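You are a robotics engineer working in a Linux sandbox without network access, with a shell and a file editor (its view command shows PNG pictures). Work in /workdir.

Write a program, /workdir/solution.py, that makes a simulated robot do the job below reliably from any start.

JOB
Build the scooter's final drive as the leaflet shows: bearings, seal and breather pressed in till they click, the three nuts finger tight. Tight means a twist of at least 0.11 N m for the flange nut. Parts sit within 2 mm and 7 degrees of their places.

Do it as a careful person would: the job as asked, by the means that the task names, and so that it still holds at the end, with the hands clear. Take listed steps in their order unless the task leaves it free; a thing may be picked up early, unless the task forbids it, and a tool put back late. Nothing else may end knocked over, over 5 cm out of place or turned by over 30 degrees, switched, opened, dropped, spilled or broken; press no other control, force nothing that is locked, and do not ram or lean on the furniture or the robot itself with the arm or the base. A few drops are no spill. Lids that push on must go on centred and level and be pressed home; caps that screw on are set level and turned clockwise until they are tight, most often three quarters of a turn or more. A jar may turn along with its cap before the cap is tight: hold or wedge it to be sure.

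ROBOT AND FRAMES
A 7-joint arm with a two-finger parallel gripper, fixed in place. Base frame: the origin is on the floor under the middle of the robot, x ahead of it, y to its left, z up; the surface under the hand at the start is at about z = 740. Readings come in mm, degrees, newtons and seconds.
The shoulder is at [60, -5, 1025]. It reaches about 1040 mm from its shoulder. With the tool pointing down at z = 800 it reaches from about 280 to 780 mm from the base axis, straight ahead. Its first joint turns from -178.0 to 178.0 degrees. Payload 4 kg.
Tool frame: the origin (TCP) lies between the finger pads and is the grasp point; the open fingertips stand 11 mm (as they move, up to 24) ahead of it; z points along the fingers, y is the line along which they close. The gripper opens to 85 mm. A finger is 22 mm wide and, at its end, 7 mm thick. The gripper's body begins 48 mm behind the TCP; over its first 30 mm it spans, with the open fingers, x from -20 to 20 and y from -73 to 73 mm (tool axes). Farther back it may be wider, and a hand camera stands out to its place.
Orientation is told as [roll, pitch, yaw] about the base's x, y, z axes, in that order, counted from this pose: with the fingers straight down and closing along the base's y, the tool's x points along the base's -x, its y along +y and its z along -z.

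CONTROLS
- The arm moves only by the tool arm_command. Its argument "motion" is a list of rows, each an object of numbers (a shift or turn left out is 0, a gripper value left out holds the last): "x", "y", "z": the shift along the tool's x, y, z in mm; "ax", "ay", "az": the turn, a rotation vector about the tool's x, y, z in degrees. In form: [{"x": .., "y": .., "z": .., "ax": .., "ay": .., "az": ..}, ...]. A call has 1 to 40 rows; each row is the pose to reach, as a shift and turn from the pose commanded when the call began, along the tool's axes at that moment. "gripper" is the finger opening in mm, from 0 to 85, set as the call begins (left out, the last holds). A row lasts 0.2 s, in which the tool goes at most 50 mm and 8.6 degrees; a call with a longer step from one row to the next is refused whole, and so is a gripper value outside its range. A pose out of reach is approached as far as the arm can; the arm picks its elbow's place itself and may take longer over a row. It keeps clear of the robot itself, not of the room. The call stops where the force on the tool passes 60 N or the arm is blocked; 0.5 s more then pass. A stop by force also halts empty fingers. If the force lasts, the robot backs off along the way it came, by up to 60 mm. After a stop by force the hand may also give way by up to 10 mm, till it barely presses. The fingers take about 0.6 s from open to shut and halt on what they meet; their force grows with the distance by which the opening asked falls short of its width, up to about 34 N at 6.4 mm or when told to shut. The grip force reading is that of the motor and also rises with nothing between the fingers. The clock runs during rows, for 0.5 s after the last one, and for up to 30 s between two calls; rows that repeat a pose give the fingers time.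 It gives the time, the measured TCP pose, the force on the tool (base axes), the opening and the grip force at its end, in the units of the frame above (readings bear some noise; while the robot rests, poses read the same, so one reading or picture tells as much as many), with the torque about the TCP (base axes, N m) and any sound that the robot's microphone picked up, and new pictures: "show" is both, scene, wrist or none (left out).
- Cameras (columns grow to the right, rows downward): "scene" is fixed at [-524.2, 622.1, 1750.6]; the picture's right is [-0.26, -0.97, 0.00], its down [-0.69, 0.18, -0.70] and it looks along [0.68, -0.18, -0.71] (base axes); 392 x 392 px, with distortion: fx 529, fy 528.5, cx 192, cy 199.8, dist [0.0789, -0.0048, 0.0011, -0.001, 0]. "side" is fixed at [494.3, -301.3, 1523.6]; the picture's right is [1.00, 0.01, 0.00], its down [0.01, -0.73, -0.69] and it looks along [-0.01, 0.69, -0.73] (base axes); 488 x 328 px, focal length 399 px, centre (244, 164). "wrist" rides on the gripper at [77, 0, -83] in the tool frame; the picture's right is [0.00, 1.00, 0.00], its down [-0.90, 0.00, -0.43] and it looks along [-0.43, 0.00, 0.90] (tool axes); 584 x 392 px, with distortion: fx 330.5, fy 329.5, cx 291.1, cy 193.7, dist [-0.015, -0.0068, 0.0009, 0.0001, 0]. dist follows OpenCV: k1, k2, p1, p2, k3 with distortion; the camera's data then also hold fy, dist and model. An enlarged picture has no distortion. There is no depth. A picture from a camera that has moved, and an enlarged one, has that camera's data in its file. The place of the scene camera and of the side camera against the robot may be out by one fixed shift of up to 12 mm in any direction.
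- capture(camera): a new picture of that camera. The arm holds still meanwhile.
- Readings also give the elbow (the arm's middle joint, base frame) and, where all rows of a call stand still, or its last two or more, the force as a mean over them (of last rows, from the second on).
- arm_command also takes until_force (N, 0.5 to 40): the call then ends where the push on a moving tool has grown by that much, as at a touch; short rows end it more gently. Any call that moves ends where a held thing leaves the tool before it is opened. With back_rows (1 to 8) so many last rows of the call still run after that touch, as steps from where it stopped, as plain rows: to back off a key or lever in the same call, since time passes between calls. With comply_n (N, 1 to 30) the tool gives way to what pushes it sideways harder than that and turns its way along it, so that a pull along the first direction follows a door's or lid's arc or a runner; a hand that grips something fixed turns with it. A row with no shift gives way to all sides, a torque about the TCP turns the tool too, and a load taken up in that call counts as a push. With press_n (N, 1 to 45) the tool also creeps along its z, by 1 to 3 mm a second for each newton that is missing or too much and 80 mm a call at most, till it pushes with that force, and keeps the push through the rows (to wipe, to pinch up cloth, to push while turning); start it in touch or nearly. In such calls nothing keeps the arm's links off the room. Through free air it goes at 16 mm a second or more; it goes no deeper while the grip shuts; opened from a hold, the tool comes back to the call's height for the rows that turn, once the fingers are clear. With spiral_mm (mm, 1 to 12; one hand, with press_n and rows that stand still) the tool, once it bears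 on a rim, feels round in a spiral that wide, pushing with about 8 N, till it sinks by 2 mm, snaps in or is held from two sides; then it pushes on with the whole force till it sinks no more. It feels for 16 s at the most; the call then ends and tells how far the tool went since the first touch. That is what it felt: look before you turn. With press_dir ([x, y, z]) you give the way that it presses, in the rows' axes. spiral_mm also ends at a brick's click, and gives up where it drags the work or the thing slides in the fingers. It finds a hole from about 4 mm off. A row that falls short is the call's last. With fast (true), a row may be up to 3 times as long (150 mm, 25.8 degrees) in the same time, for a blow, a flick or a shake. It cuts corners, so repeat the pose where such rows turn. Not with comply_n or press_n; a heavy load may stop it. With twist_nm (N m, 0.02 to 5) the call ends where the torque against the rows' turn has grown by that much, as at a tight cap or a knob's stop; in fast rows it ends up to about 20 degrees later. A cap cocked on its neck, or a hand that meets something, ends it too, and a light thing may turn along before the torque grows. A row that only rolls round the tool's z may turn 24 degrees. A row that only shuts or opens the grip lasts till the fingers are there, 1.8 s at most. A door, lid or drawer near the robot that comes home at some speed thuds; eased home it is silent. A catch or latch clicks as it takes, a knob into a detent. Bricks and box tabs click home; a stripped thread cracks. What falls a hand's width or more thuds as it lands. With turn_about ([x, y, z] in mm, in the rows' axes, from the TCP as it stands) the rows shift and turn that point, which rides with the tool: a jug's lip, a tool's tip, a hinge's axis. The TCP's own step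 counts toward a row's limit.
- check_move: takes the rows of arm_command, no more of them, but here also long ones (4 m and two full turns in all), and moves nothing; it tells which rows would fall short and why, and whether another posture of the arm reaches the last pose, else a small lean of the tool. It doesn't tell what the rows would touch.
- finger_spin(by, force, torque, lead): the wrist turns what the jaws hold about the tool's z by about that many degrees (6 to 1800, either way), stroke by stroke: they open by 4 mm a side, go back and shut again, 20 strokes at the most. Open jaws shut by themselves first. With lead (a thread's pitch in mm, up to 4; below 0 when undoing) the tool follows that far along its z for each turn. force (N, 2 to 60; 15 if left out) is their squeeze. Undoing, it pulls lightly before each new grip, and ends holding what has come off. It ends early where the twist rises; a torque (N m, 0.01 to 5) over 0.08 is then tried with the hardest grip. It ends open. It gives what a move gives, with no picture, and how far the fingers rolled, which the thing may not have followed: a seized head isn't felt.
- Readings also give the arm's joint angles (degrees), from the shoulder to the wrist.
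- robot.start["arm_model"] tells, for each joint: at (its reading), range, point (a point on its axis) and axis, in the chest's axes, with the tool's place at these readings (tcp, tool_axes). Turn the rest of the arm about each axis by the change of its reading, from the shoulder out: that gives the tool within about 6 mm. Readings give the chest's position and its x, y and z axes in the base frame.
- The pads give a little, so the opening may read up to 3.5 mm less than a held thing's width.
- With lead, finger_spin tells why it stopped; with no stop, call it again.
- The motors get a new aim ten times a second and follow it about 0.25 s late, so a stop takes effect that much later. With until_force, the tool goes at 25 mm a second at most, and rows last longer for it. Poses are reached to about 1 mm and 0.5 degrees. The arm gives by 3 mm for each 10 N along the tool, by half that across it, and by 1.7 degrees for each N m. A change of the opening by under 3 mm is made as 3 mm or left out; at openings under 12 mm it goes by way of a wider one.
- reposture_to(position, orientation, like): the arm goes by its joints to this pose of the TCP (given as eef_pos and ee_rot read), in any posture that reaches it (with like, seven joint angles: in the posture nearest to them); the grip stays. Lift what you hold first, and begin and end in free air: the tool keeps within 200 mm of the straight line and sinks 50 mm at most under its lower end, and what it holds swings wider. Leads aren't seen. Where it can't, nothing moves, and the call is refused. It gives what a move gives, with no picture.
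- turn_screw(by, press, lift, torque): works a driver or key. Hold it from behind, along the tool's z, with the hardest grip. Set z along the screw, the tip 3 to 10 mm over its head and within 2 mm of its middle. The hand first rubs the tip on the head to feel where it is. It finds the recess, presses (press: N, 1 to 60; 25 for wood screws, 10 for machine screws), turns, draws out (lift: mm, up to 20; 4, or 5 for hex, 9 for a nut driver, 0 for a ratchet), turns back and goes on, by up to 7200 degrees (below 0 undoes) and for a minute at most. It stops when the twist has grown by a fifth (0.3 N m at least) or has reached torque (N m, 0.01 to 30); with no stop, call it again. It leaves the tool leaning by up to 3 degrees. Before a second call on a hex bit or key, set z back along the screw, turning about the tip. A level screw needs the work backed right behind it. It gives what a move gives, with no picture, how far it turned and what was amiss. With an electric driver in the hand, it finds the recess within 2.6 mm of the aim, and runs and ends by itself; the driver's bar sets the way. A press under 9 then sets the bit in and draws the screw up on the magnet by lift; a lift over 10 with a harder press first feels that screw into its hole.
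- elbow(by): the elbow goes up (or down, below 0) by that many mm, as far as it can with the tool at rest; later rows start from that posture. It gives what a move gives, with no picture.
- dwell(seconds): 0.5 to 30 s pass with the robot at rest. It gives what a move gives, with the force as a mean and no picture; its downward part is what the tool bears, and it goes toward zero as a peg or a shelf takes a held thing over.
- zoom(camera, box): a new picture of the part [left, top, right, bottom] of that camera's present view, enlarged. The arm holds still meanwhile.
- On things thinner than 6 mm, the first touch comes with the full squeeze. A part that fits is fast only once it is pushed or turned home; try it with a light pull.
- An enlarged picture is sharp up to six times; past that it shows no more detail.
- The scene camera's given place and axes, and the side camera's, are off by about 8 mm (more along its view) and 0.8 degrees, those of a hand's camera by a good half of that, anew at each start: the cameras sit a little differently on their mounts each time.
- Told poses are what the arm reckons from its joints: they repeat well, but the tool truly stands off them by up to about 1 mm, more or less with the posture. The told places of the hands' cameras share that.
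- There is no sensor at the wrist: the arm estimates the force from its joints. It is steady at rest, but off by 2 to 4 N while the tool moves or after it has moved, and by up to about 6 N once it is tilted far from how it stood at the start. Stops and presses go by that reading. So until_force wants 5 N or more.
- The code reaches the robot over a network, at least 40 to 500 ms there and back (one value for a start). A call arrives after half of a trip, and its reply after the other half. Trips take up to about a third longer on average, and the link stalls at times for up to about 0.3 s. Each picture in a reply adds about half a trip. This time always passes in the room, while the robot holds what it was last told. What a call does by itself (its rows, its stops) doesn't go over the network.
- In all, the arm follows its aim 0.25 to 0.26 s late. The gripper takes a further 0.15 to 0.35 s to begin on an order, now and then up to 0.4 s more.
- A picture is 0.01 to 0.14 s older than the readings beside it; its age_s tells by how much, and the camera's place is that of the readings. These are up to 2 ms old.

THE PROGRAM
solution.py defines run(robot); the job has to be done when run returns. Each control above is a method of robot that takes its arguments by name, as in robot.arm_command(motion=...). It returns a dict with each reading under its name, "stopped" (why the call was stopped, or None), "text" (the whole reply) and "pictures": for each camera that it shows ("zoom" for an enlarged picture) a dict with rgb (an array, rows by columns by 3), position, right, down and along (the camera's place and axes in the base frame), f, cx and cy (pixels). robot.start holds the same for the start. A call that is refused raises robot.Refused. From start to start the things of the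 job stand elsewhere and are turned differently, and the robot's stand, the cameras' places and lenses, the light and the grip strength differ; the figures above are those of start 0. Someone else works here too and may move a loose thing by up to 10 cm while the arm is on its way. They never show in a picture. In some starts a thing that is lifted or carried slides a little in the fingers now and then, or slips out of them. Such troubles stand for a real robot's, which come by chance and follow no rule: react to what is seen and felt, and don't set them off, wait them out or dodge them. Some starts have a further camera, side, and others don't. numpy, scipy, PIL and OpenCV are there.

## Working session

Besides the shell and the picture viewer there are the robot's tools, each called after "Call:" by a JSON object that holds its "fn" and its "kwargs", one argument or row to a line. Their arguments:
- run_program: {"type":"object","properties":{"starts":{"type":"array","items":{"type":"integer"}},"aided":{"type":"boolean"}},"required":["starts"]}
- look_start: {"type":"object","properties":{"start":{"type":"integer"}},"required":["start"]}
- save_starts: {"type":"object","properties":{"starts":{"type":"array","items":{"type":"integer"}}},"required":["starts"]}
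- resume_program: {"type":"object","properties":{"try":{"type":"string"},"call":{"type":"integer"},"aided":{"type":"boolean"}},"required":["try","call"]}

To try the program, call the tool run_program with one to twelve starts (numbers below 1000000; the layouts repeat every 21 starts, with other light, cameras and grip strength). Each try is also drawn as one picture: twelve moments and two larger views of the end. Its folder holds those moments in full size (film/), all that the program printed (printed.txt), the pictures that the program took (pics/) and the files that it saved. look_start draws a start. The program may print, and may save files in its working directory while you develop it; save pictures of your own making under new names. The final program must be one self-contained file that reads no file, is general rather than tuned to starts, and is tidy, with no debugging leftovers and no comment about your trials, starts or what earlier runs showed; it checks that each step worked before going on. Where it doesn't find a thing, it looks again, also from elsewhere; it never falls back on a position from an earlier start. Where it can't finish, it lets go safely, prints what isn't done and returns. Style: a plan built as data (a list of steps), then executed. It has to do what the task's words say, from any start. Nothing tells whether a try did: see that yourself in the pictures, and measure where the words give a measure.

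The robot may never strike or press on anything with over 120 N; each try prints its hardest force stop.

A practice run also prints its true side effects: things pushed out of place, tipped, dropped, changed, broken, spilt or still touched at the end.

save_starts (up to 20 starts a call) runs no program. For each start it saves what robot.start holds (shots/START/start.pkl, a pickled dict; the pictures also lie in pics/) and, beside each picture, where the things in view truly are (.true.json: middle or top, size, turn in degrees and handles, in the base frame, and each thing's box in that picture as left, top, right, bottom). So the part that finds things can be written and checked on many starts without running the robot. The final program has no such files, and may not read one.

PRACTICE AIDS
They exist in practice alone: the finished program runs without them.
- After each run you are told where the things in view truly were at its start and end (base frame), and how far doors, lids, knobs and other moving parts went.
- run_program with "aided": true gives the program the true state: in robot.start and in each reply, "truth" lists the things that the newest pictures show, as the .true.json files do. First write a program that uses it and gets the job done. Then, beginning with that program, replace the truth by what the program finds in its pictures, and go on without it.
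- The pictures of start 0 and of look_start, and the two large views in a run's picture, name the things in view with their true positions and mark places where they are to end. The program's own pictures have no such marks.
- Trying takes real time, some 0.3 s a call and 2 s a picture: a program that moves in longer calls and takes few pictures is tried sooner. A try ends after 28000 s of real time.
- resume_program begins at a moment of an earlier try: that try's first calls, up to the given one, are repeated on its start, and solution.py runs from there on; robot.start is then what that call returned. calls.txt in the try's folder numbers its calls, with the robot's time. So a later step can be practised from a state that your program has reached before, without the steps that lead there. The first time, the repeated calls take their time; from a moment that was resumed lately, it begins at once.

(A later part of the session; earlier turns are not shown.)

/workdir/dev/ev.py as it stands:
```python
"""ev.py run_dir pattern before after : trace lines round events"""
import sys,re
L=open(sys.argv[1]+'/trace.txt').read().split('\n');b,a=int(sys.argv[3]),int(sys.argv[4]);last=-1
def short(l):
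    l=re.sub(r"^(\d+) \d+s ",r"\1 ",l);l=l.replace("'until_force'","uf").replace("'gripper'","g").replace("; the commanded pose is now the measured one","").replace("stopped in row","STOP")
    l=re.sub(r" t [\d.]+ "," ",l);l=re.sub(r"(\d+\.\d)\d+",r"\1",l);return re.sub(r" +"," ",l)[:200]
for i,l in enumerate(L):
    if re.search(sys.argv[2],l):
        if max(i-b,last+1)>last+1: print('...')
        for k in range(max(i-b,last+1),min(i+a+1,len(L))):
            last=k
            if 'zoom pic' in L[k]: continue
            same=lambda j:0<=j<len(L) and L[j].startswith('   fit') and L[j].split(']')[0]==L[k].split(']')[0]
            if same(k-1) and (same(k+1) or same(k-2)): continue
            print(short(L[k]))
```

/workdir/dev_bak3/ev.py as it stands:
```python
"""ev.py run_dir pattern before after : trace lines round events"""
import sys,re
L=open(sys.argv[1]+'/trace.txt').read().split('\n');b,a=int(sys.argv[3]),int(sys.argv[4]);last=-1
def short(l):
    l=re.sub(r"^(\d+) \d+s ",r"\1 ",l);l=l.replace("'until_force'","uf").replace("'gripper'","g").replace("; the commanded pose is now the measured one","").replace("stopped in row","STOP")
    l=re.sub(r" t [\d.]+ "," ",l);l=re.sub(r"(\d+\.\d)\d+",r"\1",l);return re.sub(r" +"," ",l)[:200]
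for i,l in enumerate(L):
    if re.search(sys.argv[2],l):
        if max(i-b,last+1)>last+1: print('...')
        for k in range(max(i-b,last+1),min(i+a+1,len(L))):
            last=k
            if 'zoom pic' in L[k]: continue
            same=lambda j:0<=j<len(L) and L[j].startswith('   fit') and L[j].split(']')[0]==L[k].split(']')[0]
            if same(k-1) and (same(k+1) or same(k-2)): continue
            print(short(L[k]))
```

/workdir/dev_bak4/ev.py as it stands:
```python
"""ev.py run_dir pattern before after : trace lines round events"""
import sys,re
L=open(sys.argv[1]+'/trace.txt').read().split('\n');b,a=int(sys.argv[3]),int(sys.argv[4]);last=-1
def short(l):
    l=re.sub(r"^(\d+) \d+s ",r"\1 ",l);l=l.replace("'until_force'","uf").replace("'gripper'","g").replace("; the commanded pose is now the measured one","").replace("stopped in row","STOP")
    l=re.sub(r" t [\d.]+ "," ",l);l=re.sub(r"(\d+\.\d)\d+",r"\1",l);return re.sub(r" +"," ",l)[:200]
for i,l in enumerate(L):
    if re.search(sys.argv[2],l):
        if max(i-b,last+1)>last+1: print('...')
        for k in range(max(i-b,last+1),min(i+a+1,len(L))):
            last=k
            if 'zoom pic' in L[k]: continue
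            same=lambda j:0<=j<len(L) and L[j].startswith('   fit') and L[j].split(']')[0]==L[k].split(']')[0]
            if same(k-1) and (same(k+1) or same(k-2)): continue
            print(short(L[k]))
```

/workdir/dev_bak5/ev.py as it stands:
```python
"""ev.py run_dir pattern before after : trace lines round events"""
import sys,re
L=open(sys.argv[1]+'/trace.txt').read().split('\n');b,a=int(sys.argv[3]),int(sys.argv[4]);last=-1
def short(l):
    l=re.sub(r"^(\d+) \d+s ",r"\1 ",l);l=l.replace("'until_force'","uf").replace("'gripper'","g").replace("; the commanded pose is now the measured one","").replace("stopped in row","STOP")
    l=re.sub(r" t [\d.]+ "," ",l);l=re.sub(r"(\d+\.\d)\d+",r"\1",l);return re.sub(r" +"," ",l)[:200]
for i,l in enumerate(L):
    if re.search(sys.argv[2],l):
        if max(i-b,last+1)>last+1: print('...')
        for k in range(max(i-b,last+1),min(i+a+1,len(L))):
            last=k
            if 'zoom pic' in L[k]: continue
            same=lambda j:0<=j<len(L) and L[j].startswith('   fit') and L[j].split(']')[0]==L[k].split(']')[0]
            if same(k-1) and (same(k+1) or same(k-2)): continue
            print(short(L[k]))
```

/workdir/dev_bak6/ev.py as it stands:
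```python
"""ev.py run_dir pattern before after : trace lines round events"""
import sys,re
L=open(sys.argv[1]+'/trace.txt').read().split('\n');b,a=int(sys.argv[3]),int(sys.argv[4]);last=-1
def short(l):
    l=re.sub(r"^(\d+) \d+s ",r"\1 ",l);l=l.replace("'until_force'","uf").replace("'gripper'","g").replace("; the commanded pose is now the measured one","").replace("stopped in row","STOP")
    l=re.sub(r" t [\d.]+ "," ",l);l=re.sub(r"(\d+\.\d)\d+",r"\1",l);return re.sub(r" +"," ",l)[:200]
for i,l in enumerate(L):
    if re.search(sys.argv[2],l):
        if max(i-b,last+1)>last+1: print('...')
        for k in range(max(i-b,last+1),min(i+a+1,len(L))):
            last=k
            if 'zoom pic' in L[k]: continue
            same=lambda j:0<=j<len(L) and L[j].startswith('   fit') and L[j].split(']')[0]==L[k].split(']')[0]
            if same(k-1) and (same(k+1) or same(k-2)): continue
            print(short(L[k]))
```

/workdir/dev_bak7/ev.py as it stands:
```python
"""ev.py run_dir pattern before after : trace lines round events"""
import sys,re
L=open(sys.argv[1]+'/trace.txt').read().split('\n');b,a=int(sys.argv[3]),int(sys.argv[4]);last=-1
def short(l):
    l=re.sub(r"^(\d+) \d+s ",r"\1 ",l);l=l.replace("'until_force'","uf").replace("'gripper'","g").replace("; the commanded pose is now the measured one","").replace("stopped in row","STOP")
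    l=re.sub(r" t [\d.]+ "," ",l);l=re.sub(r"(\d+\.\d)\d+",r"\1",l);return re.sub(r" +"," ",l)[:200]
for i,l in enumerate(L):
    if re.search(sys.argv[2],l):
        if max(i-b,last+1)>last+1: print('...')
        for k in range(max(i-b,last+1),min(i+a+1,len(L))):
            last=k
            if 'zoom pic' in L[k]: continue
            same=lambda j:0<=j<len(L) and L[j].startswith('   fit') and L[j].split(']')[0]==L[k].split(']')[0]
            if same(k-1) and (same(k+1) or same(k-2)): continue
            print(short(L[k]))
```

Call:
{"fn": "run_program", "kwargs": {
  "starts": [0,3,5,8,13,17],
  "aided": true
}}

```text
start 0: the program ran to its end; ended at 970 s after 456 calls; force stops 0; side effects: gb gasket broken; picture: runs/028_start0/film.png
truly, at the start (base frame, mm): gear case on its stand middle [498.0, 455.0, 783.0], turned -42.0 degrees; dark countershaft middle [605.0, 301.0, 770.0], turned -45.0 degrees; long output shaft middle [654.0, 251.0, 785.0], turned -45.0 degrees; golden input shaft middle [668.0, 210.0, 769.0], turned -150.0 degrees; large final gear middle [542.0, 219.0, 754.0], turned -45.0 degrees; smaller counter gear middle [587.0, 100.0, 752.0], turned 132.0 degrees; bronze collar middle [801.0, 238.0, 748.0], turned -134.0 degrees; countershaft washer middle [753.0, 152.0, 752.0], turned -45.0 degrees; case dowel middle [705.0, 104.0, 755.0], turned -45.0 degrees; case dowel middle [663.0, 62.0, 755.0], turned -45.0 degrees; green case gasket middle [177.0, 551.0, 752.0], turned -52.0 degrees; gear case cover middle [293.0, 641.0, 774.0], turned -52.0 degrees; ball bearing middle [653.0, 349.0, 749.0], turned -45.0 degrees; ball bearing middle [681.0, 301.0, 749.0], turned 168.0 degrees; ball bearing middle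 [752.0, 250.0, 749.0], turned -45.0 degrees; flange nut middle [239.0, 772.0, 750.0], turned -52.0 degrees
truly, at the end (base frame, mm): gear case on its stand middle [498.0, 455.0, 783.0], turned -42.0 degrees; dark countershaft middle [605.0, 301.0, 770.0], turned -45.0 degrees; long output shaft middle [530.0, 427.0, 798.0], turned -27.0 degrees; golden input shaft middle [668.0, 210.0, 769.0], turned -150.0 degrees; large final gear middle [542.0, 219.0, 754.0], turned -45.0 degrees; smaller counter gear middle [587.0, 100.0, 752.0], turned 132.0 degrees; bronze collar middle [801.0, 238.0, 748.0], turned -134.0 degrees; countershaft washer middle [753.0, 152.0, 752.0], turned -45.0 degrees; case dowel middle [705.0, 104.0, 755.0], turned -45.0 degrees; case dowel middle [663.0, 62.0, 755.0], turned -45.0 degrees; green case gasket middle [498.0, 453.0, 769.0], turned -42.0 degrees; gear case cover middle [499.0, 455.0, 799.0], turned -42.0 degrees; ball bearing middle [653.0, 349.0, 749.0], turned -45.0 degrees; ball bearing middle [681.0, 301.0, 749.0], turned 168.0 degrees; ball bearing middle [529.0, 427.0, 763.0], turned -17.0 degrees; flange nut middle [241.0, 771.0, 750.0], turned -52.0 degrees
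12 the fingers missed the gasket
12 dropped
12 dropped
12 dropped
12 the gasket catches on a stud
12 the gasket catches on a stud
13 dropped
13 dropped
13 dropped
13 dropped

start 3: the program ran to its end; ended at 1113 s after 515 calls; force stops 0; side effects: gb gasket broken; picture: runs/028_start3/film.png
truly, at the start (base frame, mm): gear case on its stand middle [379.0, 485.0, 783.0], turned -52.0 degrees; dark countershaft middle [482.0, 322.0, 770.0], turned -42.0 degrees; long output shaft middle [534.0, 275.0, 785.0], turned -42.0 degrees; golden input shaft middle [585.0, 199.0, 769.0], turned 171.0 degrees; large final gear middle [423.0, 238.0, 754.0], turned -42.0 degrees; smaller counter gear middle [508.0, 119.0, 752.0], turned -52.0 degrees; bronze collar middle [577.0, 443.0, 744.0], turned -101.0 degrees; countershaft washer middle [637.0, 181.0, 752.0], turned -42.0 degrees; green case gasket middle [96.0, 575.0, 752.0], turned -45.0 degrees; gear case cover middle [196.0, 662.0, 774.0], turned -51.0 degrees; ball bearing middle [518.0, 383.0, 749.0], turned -82.0 degrees; ball bearing middle [580.0, 325.0, 749.0], turned -42.0 degrees; ball bearing middle [631.0, 278.0, 749.0], turned -42.0 degrees; flange nut middle [131.0, 803.0, 750.0], turned -45.0 degrees; flange nut middle [92.0, 764.0, 750.0], turned -45.0 degrees; flange nut middle [53.0, 725.0, 750.0], turned -45.0 degrees
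truly, at the end (base frame, mm): gear case on its stand middle [379.0, 484.0, 783.0], turned -52.0 degrees; dark countershaft middle [482.0, 322.0, 770.0], turned -42.0 degrees; long output shaft middle [405.0, 452.0, 798.0], turned -16.0 degrees; golden input shaft middle [585.0, 199.0, 769.0], turned 171.0 degrees; large final gear middle [423.0, 238.0, 754.0], turned -42.0 degrees; smaller counter gear middle [508.0, 119.0, 752.0], turned -52.0 degrees; bronze collar middle [577.0, 443.0, 744.0], turned -101.0 degrees; countershaft washer middle [637.0, 181.0, 752.0], turned -42.0 degrees; case dowel middle [592.0, 131.0, 755.0], turned -42.0 degrees; green case gasket middle [96.0, 572.0, 752.0], turned -43.0 degrees; gear case cover middle [380.0, 483.0, 798.0], turned -52.0 degrees; ball bearing middle [518.0, 383.0, 749.0], turned -82.0 degrees; ball bearing middle [580.0, 325.0, 749.0], turned -42.0 degrees; ball bearing middle [405.0, 452.0, 763.0], turned -26.0 degrees; flange nut middle [131.0, 803.0, 750.0], turned -45.0 degrees; flange nut middle [92.0, 764.0, 750.0], turned -45.0 degrees
12 dropped
12 dropped
12 dropped
12 the gasket catches on a stud
12 the gasket catches on a stud
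12 the gasket catches on a stud
12 the gasket catches on a stud
12 the gasket catches on a stud
12 the gasket catches on a stud
FAILED gasket
13 dropped
13 dropped
13 dropped
13 dropped

start 5: the program ran to its end; ended at 956 s after 424 calls; force stops 0; side effects: none; picture: runs/028_start5/film.png
truly, at the start (base frame, mm): gear case on its stand middle [525.0, 287.0, 783.0], turned 42.0 degrees; dark countershaft middle [605.0, 159.0, 770.0], turned -45.0 degrees; long output shaft middle [654.0, 110.0, 785.0], turned -45.0 degrees; golden input shaft middle [704.0, 60.0, 770.0], turned -45.0 degrees; large final gear middle [542.0, 78.0, 754.0], turned -45.0 degrees; smaller counter gear middle [663.0, 0.0, 752.0], turned 47.0 degrees; bronze collar middle [827.0, 124.0, 744.0], turned 39.0 degrees; countershaft washer middle [753.0, 11.0, 752.0], turned -45.0 degrees; case dowel middle [705.0, -37.0, 755.0], turned -45.0 degrees; case dowel middle [663.0, -80.0, 755.0], turned -45.0 degrees; green case gasket middle [198.0, 423.0, 752.0], turned -38.0 degrees; gear case cover middle [308.0, 528.0, 774.0], turned 147.0 degrees; ball bearing middle [793.0, 224.0, 745.0], turned -49.0 degrees; ball bearing middle [677.0, 170.0, 749.0], turned -126.0 degrees; ball bearing middle [752.0, 108.0, 749.0], turned -45.0 degrees; flange nut middle [204.0, 653.0, 750.0], turned -38.0 degrees
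truly, at the end (base frame, mm): gear case on its stand middle [525.0, 287.0, 783.0], turned 42.0 degrees; dark countershaft middle [605.0, 159.0, 770.0], turned -45.0 degrees; long output shaft middle [557.0, 315.0, 798.0], turned -32.0 degrees; golden input shaft middle [704.0, 60.0, 770.0], turned -45.0 degrees; large final gear middle [542.0, 78.0, 754.0], turned -45.0 degrees; smaller counter gear middle [663.0, 0.0, 752.0], turned 47.0 degrees; bronze collar middle [827.0, 124.0, 744.0], turned 39.0 degrees; countershaft washer middle [753.0, 11.0, 752.0], turned -45.0 degrees; case dowel middle [705.0, -37.0, 755.0], turned -45.0 degrees; case dowel middle [663.0, -80.0, 755.0], turned -45.0 degrees; green case gasket middle [527.0, 287.0, 769.0], turned 42.0 degrees; gear case cover middle [526.0, 288.0, 799.0], turned 42.0 degrees; ball bearing middle [556.0, 315.0, 763.0], turned -116.0 degrees; ball bearing middle [677.0, 170.0, 749.0], turned -126.0 degrees; ball bearing middle [752.0, 108.0, 749.0], turned -45.0 degrees; flange nut middle [204.0, 653.0, 750.0], turned -38.0 degrees
12 dropped
12 dropped
12 dropped
12 the gasket catches on a stud
13 dropped
13 dropped
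13 dropped
13 dropped

start 8: the program ran to its end; ended at 1180 s after 512 calls; force stops 0; side effects: none; picture: runs/028_start8/film.png
truly, at the start (base frame, mm): gear case on its stand middle [455.0, 353.0, 783.0], turned -121.0 degrees; dark countershaft middle [569.0, 194.0, 770.0], turned -45.0 degrees; long output shaft middle [619.0, 145.0, 785.0], turned -45.0 degrees; golden input shaft middle [701.0, 93.0, 769.0], turned 24.0 degrees; large final gear middle [506.0, 113.0, 754.0], turned -45.0 degrees; smaller counter gear middle [596.0, 29.0, 752.0], turned 141.0 degrees; bronze collar middle [769.0, 229.0, 744.0], turned -84.0 degrees; countershaft washer middle [718.0, 46.0, 752.0], turned -45.0 degrees; case dowel middle [670.0, -2.0, 755.0], turned -45.0 degrees; case dowel middle [627.0, -45.0, 755.0], turned -45.0 degrees; green case gasket middle [149.0, 431.0, 752.0], turned -44.0 degrees; gear case cover middle [251.0, 537.0, 774.0], turned -44.0 degrees; ball bearing middle [826.0, 163.0, 745.0], turned 110.0 degrees; ball bearing middle [709.0, 170.0, 749.0], turned 74.0 degrees; ball bearing middle [583.0, -56.0, 749.0], turned 119.0 degrees; flange nut middle [180.0, 659.0, 750.0], turned -44.0 degrees
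truly, at the end (base frame, mm): gear case on its stand middle [455.0, 353.0, 783.0], turned -121.0 degrees; dark countershaft middle [569.0, 194.0, 770.0], turned -45.0 degrees; long output shaft middle [434.0, 317.0, 798.0], turned -14.0 degrees; golden input shaft middle [701.0, 93.0, 769.0], turned 24.0 degrees; large final gear middle [506.0, 113.0, 754.0], turned -45.0 degrees; smaller counter gear middle [596.0, 29.0, 752.0], turned 141.0 degrees; bronze collar middle [769.0, 229.0, 744.0], turned -84.0 degrees; countershaft washer middle [718.0, 46.0, 752.0], turned -45.0 degrees; case dowel middle [670.0, -2.0, 755.0], turned -45.0 degrees; case dowel middle [627.0, -45.0, 755.0], turned -45.0 degrees; green case gasket middle [403.0, 372.0, 769.0], turned -118.0 degrees; gear case cover middle [455.0, 352.0, 799.0], turned -120.0 degrees; ball bearing middle [434.0, 317.0, 763.0], turned 89.0 degrees; ball bearing middle [709.0, 170.0, 749.0], turned 74.0 degrees; ball bearing middle [583.0, -56.0, 749.0], turned 119.0 degrees; flange nut middle [180.0, 659.0, 750.0], turned -44.0 degrees
12 dropped
12 dropped
12 the fingers missed the gasket
12 the fingers missed the gasket
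12 the fingers missed the gasket
12 the fingers missed the gasket
12 the fingers missed the gasket
12 the fingers missed the gasket
12 the fingers missed the gasket
FAILED gasket
13 dropped
13 dropped
13 dropped
13 dropped

start 13: the program ran to its end; ended at 937 s after 426 calls; force stops 0; side effects: gb gasket broken; picture: runs/028_start13/film.png
truly, at the start (base frame, mm): gear case on its stand middle [461.0, 414.0, 783.0], turned -54.0 degrees; dark countershaft middle [563.0, 256.0, 770.0], turned -44.0 degrees; long output shaft middle [614.0, 207.0, 785.0], turned -44.0 degrees; golden input shaft middle [664.0, 158.0, 770.0], turned -44.0 degrees; large final gear middle [502.0, 173.0, 754.0], turned -44.0 degrees; smaller counter gear middle [564.0, 41.0, 752.0], turned -2.0 degrees; bronze collar middle [833.0, 305.0, 744.0], turned 41.0 degrees; countershaft washer middle [714.0, 110.0, 752.0], turned -44.0 degrees; case dowel middle [667.0, 61.0, 755.0], turned -44.0 degrees; case dowel middle [626.0, 18.0, 755.0], turned -44.0 degrees; green case gasket middle [144.0, 532.0, 752.0], turned -43.0 degrees; gear case cover middle [244.0, 640.0, 774.0], turned -43.0 degrees; ball bearing middle [611.0, 332.0, 749.0], turned 6.0 degrees; ball bearing middle [661.0, 256.0, 749.0], turned -44.0 degrees; ball bearing middle [711.0, 207.0, 749.0], turned -44.0 degrees; flange nut middle [133.0, 720.0, 750.0], turned -43.0 degrees
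truly, at the end (base frame, mm): gear case on its stand middle [461.0, 414.0, 783.0], turned -54.0 degrees; dark countershaft middle [563.0, 256.0, 770.0], turned -44.0 degrees; long output shaft middle [486.0, 380.0, 798.0], turned -24.0 degrees; golden input shaft middle [664.0, 158.0, 770.0], turned -44.0 degrees; large final gear middle [502.0, 173.0, 754.0], turned -44.0 degrees; smaller counter gear middle [564.0, 41.0, 752.0], turned -2.0 degrees; bronze collar middle [833.0, 305.0, 744.0], turned 41.0 degrees; countershaft washer middle [714.0, 110.0, 752.0], turned -44.0 degrees; case dowel middle [667.0, 61.0, 755.0], turned -44.0 degrees; case dowel middle [626.0, 18.0, 755.0], turned -44.0 degrees; green case gasket middle [462.0, 412.0, 769.0], turned -54.0 degrees; gear case cover middle [462.0, 413.0, 799.0], turned -54.0 degrees; ball bearing middle [611.0, 332.0, 749.0], turned 6.0 degrees; ball bearing middle [661.0, 256.0, 749.0], turned -44.0 degrees; ball bearing middle [486.0, 380.0, 763.0], turned -19.0 degrees; flange nut middle [170.0, 761.0, 750.0], turned -43.0 degrees
12 the fingers missed the gasket
12 dropped
12 dropped
12 dropped
12 the gasket catches on a stud
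13 dropped
13 dropped
13 dropped
13 dropped

start 17: the program ran to its end; ended at 1263 s after 500 calls; force stops 0; side effects: gb gasket broken; picture: runs/028_start17/film.png
truly, at the start (base frame, mm): gear case on its stand middle [592.0, 26.0, 783.0], turned -80.0 degrees; dark countershaft middle [540.0, -165.0, 770.0], turned -90.0 degrees; long output shaft middle [540.0, -235.0, 785.0], turned -90.0 degrees; golden input shaft middle [552.0, -320.0, 769.0], turned -43.0 degrees; large final gear middle [438.0, -178.0, 754.0], turned -90.0 degrees; smaller counter gear middle [407.0, -284.0, 752.0], turned 163.0 degrees; bronze collar middle [663.0, -327.0, 744.0], turned 53.0 degrees; countershaft washer middle [540.0, -375.0, 752.0], turned -90.0 degrees; case dowel middle [472.0, -375.0, 755.0], turned -90.0 degrees; case dowel middle [412.0, -375.0, 755.0], turned -90.0 degrees; green case gasket middle [416.0, 313.0, 752.0], turned -91.0 degrees; gear case cover middle [563.0, 310.0, 774.0], turned -91.0 degrees; ball bearing middle [629.0, -144.0, 749.0], turned 32.0 degrees; ball bearing middle [608.0, -235.0, 749.0], turned -90.0 degrees; ball bearing middle [608.0, -305.0, 749.0], turned -90.0 degrees; flange nut middle [604.0, 445.0, 750.0], turned -91.0 degrees
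truly, at the end (base frame, mm): gear case on its stand middle [592.0, 27.0, 783.0], turned -80.0 degrees; dark countershaft middle [540.0, -165.0, 770.0], turned -90.0 degrees; long output shaft middle [600.0, -15.0, 798.0], turned -64.0 degrees; golden input shaft middle [552.0, -320.0, 769.0], turned -43.0 degrees; large final gear middle [438.0, -178.0, 754.0], turned -90.0 degrees; smaller counter gear middle [407.0, -284.0, 752.0], turned 163.0 degrees; bronze collar middle [663.0, -327.0, 744.0], turned 53.0 degrees; countershaft washer middle [540.0, -375.0, 752.0], turned -90.0 degrees; case dowel middle [472.0, -375.0, 755.0], turned -90.0 degrees; case dowel middle [412.0, -375.0, 755.0], turned -90.0 degrees; green case gasket middle [552.0, 90.0, 769.0], turned -49.0 degrees; gear case cover middle [592.0, 25.0, 799.0], turned -80.0 degrees; ball bearing middle [629.0, -144.0, 749.0], turned 32.0 degrees; ball bearing middle [608.0, -235.0, 749.0], turned -90.0 degrees; ball bearing middle [600.0, -15.0, 763.0], turned -64.0 degrees; flange nut middle [604.0, 445.0, 750.0], turned -91.0 degrees
12 dropped
12 the fingers missed the gasket
12 the fingers missed the gasket
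12 the fingers missed the gasket
12 the fingers missed the gasket
12 the fingers missed the gasket
12 the fingers missed the gasket
12 the fingers missed the gasket
12 the fingers missed the gasket
FAILED gasket
13 dropped
13 dropped
13 dropped
13 dropped
```

```bash
cd /workdir; awk '/=== step 12/{f=1} /=== step 13/{f=0} f' runs/028_start0/trace.txt > /tmp/t0.txt; mkdir -p /tmp/r0; cp /tmp/t0.txt /tmp/r0/trace.txt; python3 dev/ev.py /tmp/r0 "step 12" 0 45
```

```text
=== step 12 gasket from call 72
73 arm 13 {} [206.5, 495.9, 872.9] [0.2, -0.1, -106.5] F [-0.4, -1.1, 0.4] w 20.4 0.1 e 1357 
 fit gasket [30] [176.7 551.4 751.9] d [-0.2 -0.0 -0. ] yaw -52.4 tilt 0.0 q 0.9
75 arm 11 {g: 25.0} [145.1, 521.9, 790.4] [0.0, 0.0, -56.7] F [-0.1, -0.6, 0.5] w 24.5 0.1 e 1310 
 fit gasket [31] [176.2 551.0 751.9] d [-0.0 0.0 -0. ] yaw -52.4 tilt 0.0 q 0.9
 fit gasket [30, 31] [176.7 551.4 751.9] d [ 0.4 0.3 -0. ] yaw -52.4 tilt 0.0 q 0.8
 fit gasket [31] [176.2 551.0 751.9] d [-0.4 -0.3 -0. ] yaw -52.4 tilt 0.0 q 0.9
77 arm 3 {uf: 7} [145.2, 521.5, 770.3] [0.0, 0.1, -56.6] F [-1.0, -0.6, 1.4] w 24.5 0.1 e 1301 
 fit gasket [32] [176.3 551.1 751.9] d [ 0.0 0.0 -0. ] yaw -52.4 tilt 0.0 q 0.9
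79 arm 3 {g: 15.1} [145.3, 521.5, 770.6] [0.0, 0.1, -56.7] F [-1.0, -0.8, 1.3] w 23.5 1.5 e 1301 STOP 3: the held thing left the tool
80 arm 3 {g: 25.0} [145.3, 521.6, 770.6] [0.0, 0.1, -56.7] F [-1.0, -0.6, 1.3] w 24.8 0.1 e 1301 
# TROUBLE the fingers missed the gasket
81 arm 4 {} [144.6, 521.7, 875.6] [0.0, 0.1, -56.7] F [-0.8, -1.2, 0.4] w 24.8 0.0 e 1346 
82 arm 8 {} [207.2, 497.5, 875.5] [0.0, 0.0, -106.6] F [-0.8, -1.4, 0.2] w 24.8 0.1 e 1357 
 fit gasket [33] [175.4 552.4 751.9] d [ 0.1 -0.1 -0. ] yaw -50.2 tilt 0.0 q 0.9
84 arm 11 {g: 25.0} [144.6, 522.0, 791.2] [0.1, -0.1, -54.7] F [0.4, -1.4, 0.2] w 24.8 0.0 e 1311 
 fit gasket [34] [175.2 552.0 751.9] d [-0.1 0.0 0. ] yaw -50.2 tilt 0.0 q 0.9
 fit gasket [33, 34] [175.3 552.3 751.9] d [ 0.1 0.2 -0. ] yaw -50.2 tilt 0.0 q 0.9
 fit gasket [34] [175.2 552.0 751.9] d [-0.1 -0.2 0. ] yaw -50.2 tilt 0.0 q 0.9
86 arm 3 {uf: 7} [144.2, 521.8, 770.6] [-0.1, 0.2, -54.7] F [0.5, -2.1, 0.7] w 24.8 0.0 e 1300 
 fit gasket [35] [175.0 551.8 751.9] d [ 0.2 -0.1 -0. ] yaw -50.2 tilt 0.0 q 0.9
88 arm 3 {g: 15.1} [144.5, 521.9, 770.5] [-0.1, 0.1, -54.7] F [0.9, -2.1, 0.9] w 16.0 3.0 e 1300 
89 arm 4 {} [145.1, 521.8, 784.7] [-0.1, 0.1, -54.7] F [-1.2, -1.2, 0.2] w 16.0 3.4 e 1306 
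90 arm 7 {} [257.3, 512.5, 874.3] [0.1, 0.1, -51.9] F [-0.7, -0.7, 1.0] w 16.0 2.7 e 1333 
91 arm 5 {g: 26.0} [374.5, 477.0, 873.8] [-0.3, 0.2, -49.4] F [0.3, -0.3, 0.9] w 25.5 0.1 e 1318 
# DROP gasket 0.5
# TROUBLE dropped
92 arm 2 {} [374.2, 477.3, 899.8] [-0.2, 0.2, -49.4] F [0.2, -1.1, 0.1] w 25.5 0.1 e 1327 
93 arm 4 {} [347.5, 435.1, 1000.7] [-0.2, 0.2, -49.4] F [-0.5, -2.1, 0.8] w 25.5 0.2 e 1378 
94 rep 0 {'position': [324.0, 400.8, 1100.0], 'orientation': [0.0, 25.5, -123.3], 'like': [56.6, 0.0, 0.0, 95.0, 0.0, 60.0, 0.0]} [324.2, 401.0, 1100.2] [0.2, 25.6, -123.1] F [-0.1, -2.1, 0.6] w 25.5 
95 arm 5 {g: 85.0} [387.5, 434.3, 970.1] [0.0, 25.6, -127.1] F [-1.3, -2.5, 2.4] w 85.3 0.2 e 1419 
```

```bash
cd /workdir; ls; ls dev; wc -l dev/*.py; cat dev/build.py
```

```text
dev
dev_bak1
dev_bak2
dev_bak3
dev_bak4
dev_bak5
dev_bak6
dev_bak7
pics
runs
shots
solution.py
start0
arm.py
ba0.py
ba1.pkl
ba1.py
ba2.py
ba3.py
base.py
build.py
cal0.npy
cals.pkl
dist.py
efit.py
ev.py
exp1.py
exp2.py
exp3.py
gal.py
geo.py
job.py
lib.py
lint.py
m2.py
mont.py
noscrew.py
rec.py
rs.py
rs.sh
show.py
side.py
t1.py
t10.py
t11.py
t12.py
t13.py
t14.py
t15.py
t16.py
t17.py
t18.py
t19.py
t2.py
t20.py
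t21.py
t22.py
t23.py
t24.pkl
t24.py
t25.py
t26.py
t27.py
t28.pkl
t28.py
t29.py
t3.py
t30.py
t31.py
t32.py
t33.py
t34.py
t4.py
t4_0.pkl
t4_1.pkl
t5.py
t6.py
t7.py
t8.py
t9.py
tools.py
vision.py
x1.py
x2.py
x3.py
x4.py
x5.py
x6.py
x7.py
z1.py
   209 dev/arm.py
    24 dev/ba0.py
    23 dev/ba1.py
    24 dev/ba2.py
    18 dev/ba3.py
    57 dev/base.py
     9 dev/build.py
    19 dev/dist.py
    89 dev/efit.py
    15 dev/ev.py
    32 dev/exp1.py
    50 dev/exp2.py
    39 dev/exp3.py
    11 dev/gal.py
    27 dev/geo.py
   939 dev/job.py
  1983 dev/lib.py
    11 dev/lint.py
    51 dev/m2.py
    15 dev/mont.py
     2 dev/noscrew.py
    94 dev/rec.py
    25 dev/rs.py
    21 dev/show.py
    30 dev/side.py
    12 dev/t1.py
    13 dev/t10.py
    23 dev/t11.py
    35 dev/t12.py
    29 dev/t13.py
    27 dev/t14.py
     8 dev/t15.py
    15 dev/t16.py
    37 dev/t17.py
    15 dev/t18.py
    23 dev/t19.py
    23 dev/t2.py
    10 dev/t20.py
    18 dev/t21.py
     9 dev/t22.py
    18 dev/t23.py
    23 dev/t24.py
    28 dev/t25.py
    25 dev/t26.py
    14 dev/t27.py
    23 dev/t28.py
    26 dev/t29.py
     8 dev/t3.py
    18 dev/t30.py
    10 dev/t31.py
    15 dev/t32.py
    11 dev/t33.py
    26 dev/t34.py
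    25 dev/t4.py
    11 dev/t5.py
    11 dev/t6.py
    27 dev/t7.py
    16 dev/t8.py
    25 dev/t9.py
    18 dev/tools.py
   835 dev/vision.py
     7 dev/x1.py
    19 dev/x2.py
    23 dev/x3.py
    27 dev/x4.py
    19 dev/x5.py
    24 dev/x6.py
    13 dev/x7.py
    19 dev/z1.py
  5478 total
"""build.py 'steps' [run_dir|-] [extra.py] : development build"""
import sys,pickle,base64,zlib
cfg=dict(steps=list(eval(sys.argv[1])))
if len(sys.argv)>2 and sys.argv[2]!='-':
    st=pickle.load(open(sys.argv[2]+'/log.pkl','rb'))['states'][cfg['steps'][0]]
    cfg['state']=base64.b64encode(zlib.compress(pickle.dumps(st))).decode();cfg['call']=st['call'];print('resume at call',st['call'])
src=''.join(open(f'/workdir/dev/{n}.py').read() for n in('vision','arm','job'))
open('/workdir/dev/lib.py','w').write(src)
open('/workdir/solution.py','w').write(src+f'\nCFG={cfg!r}\n'+open('/workdir/dev/rec.py').read()+(open(sys.argv[3]).read() if len(sys.argv)>3 else ''))
```

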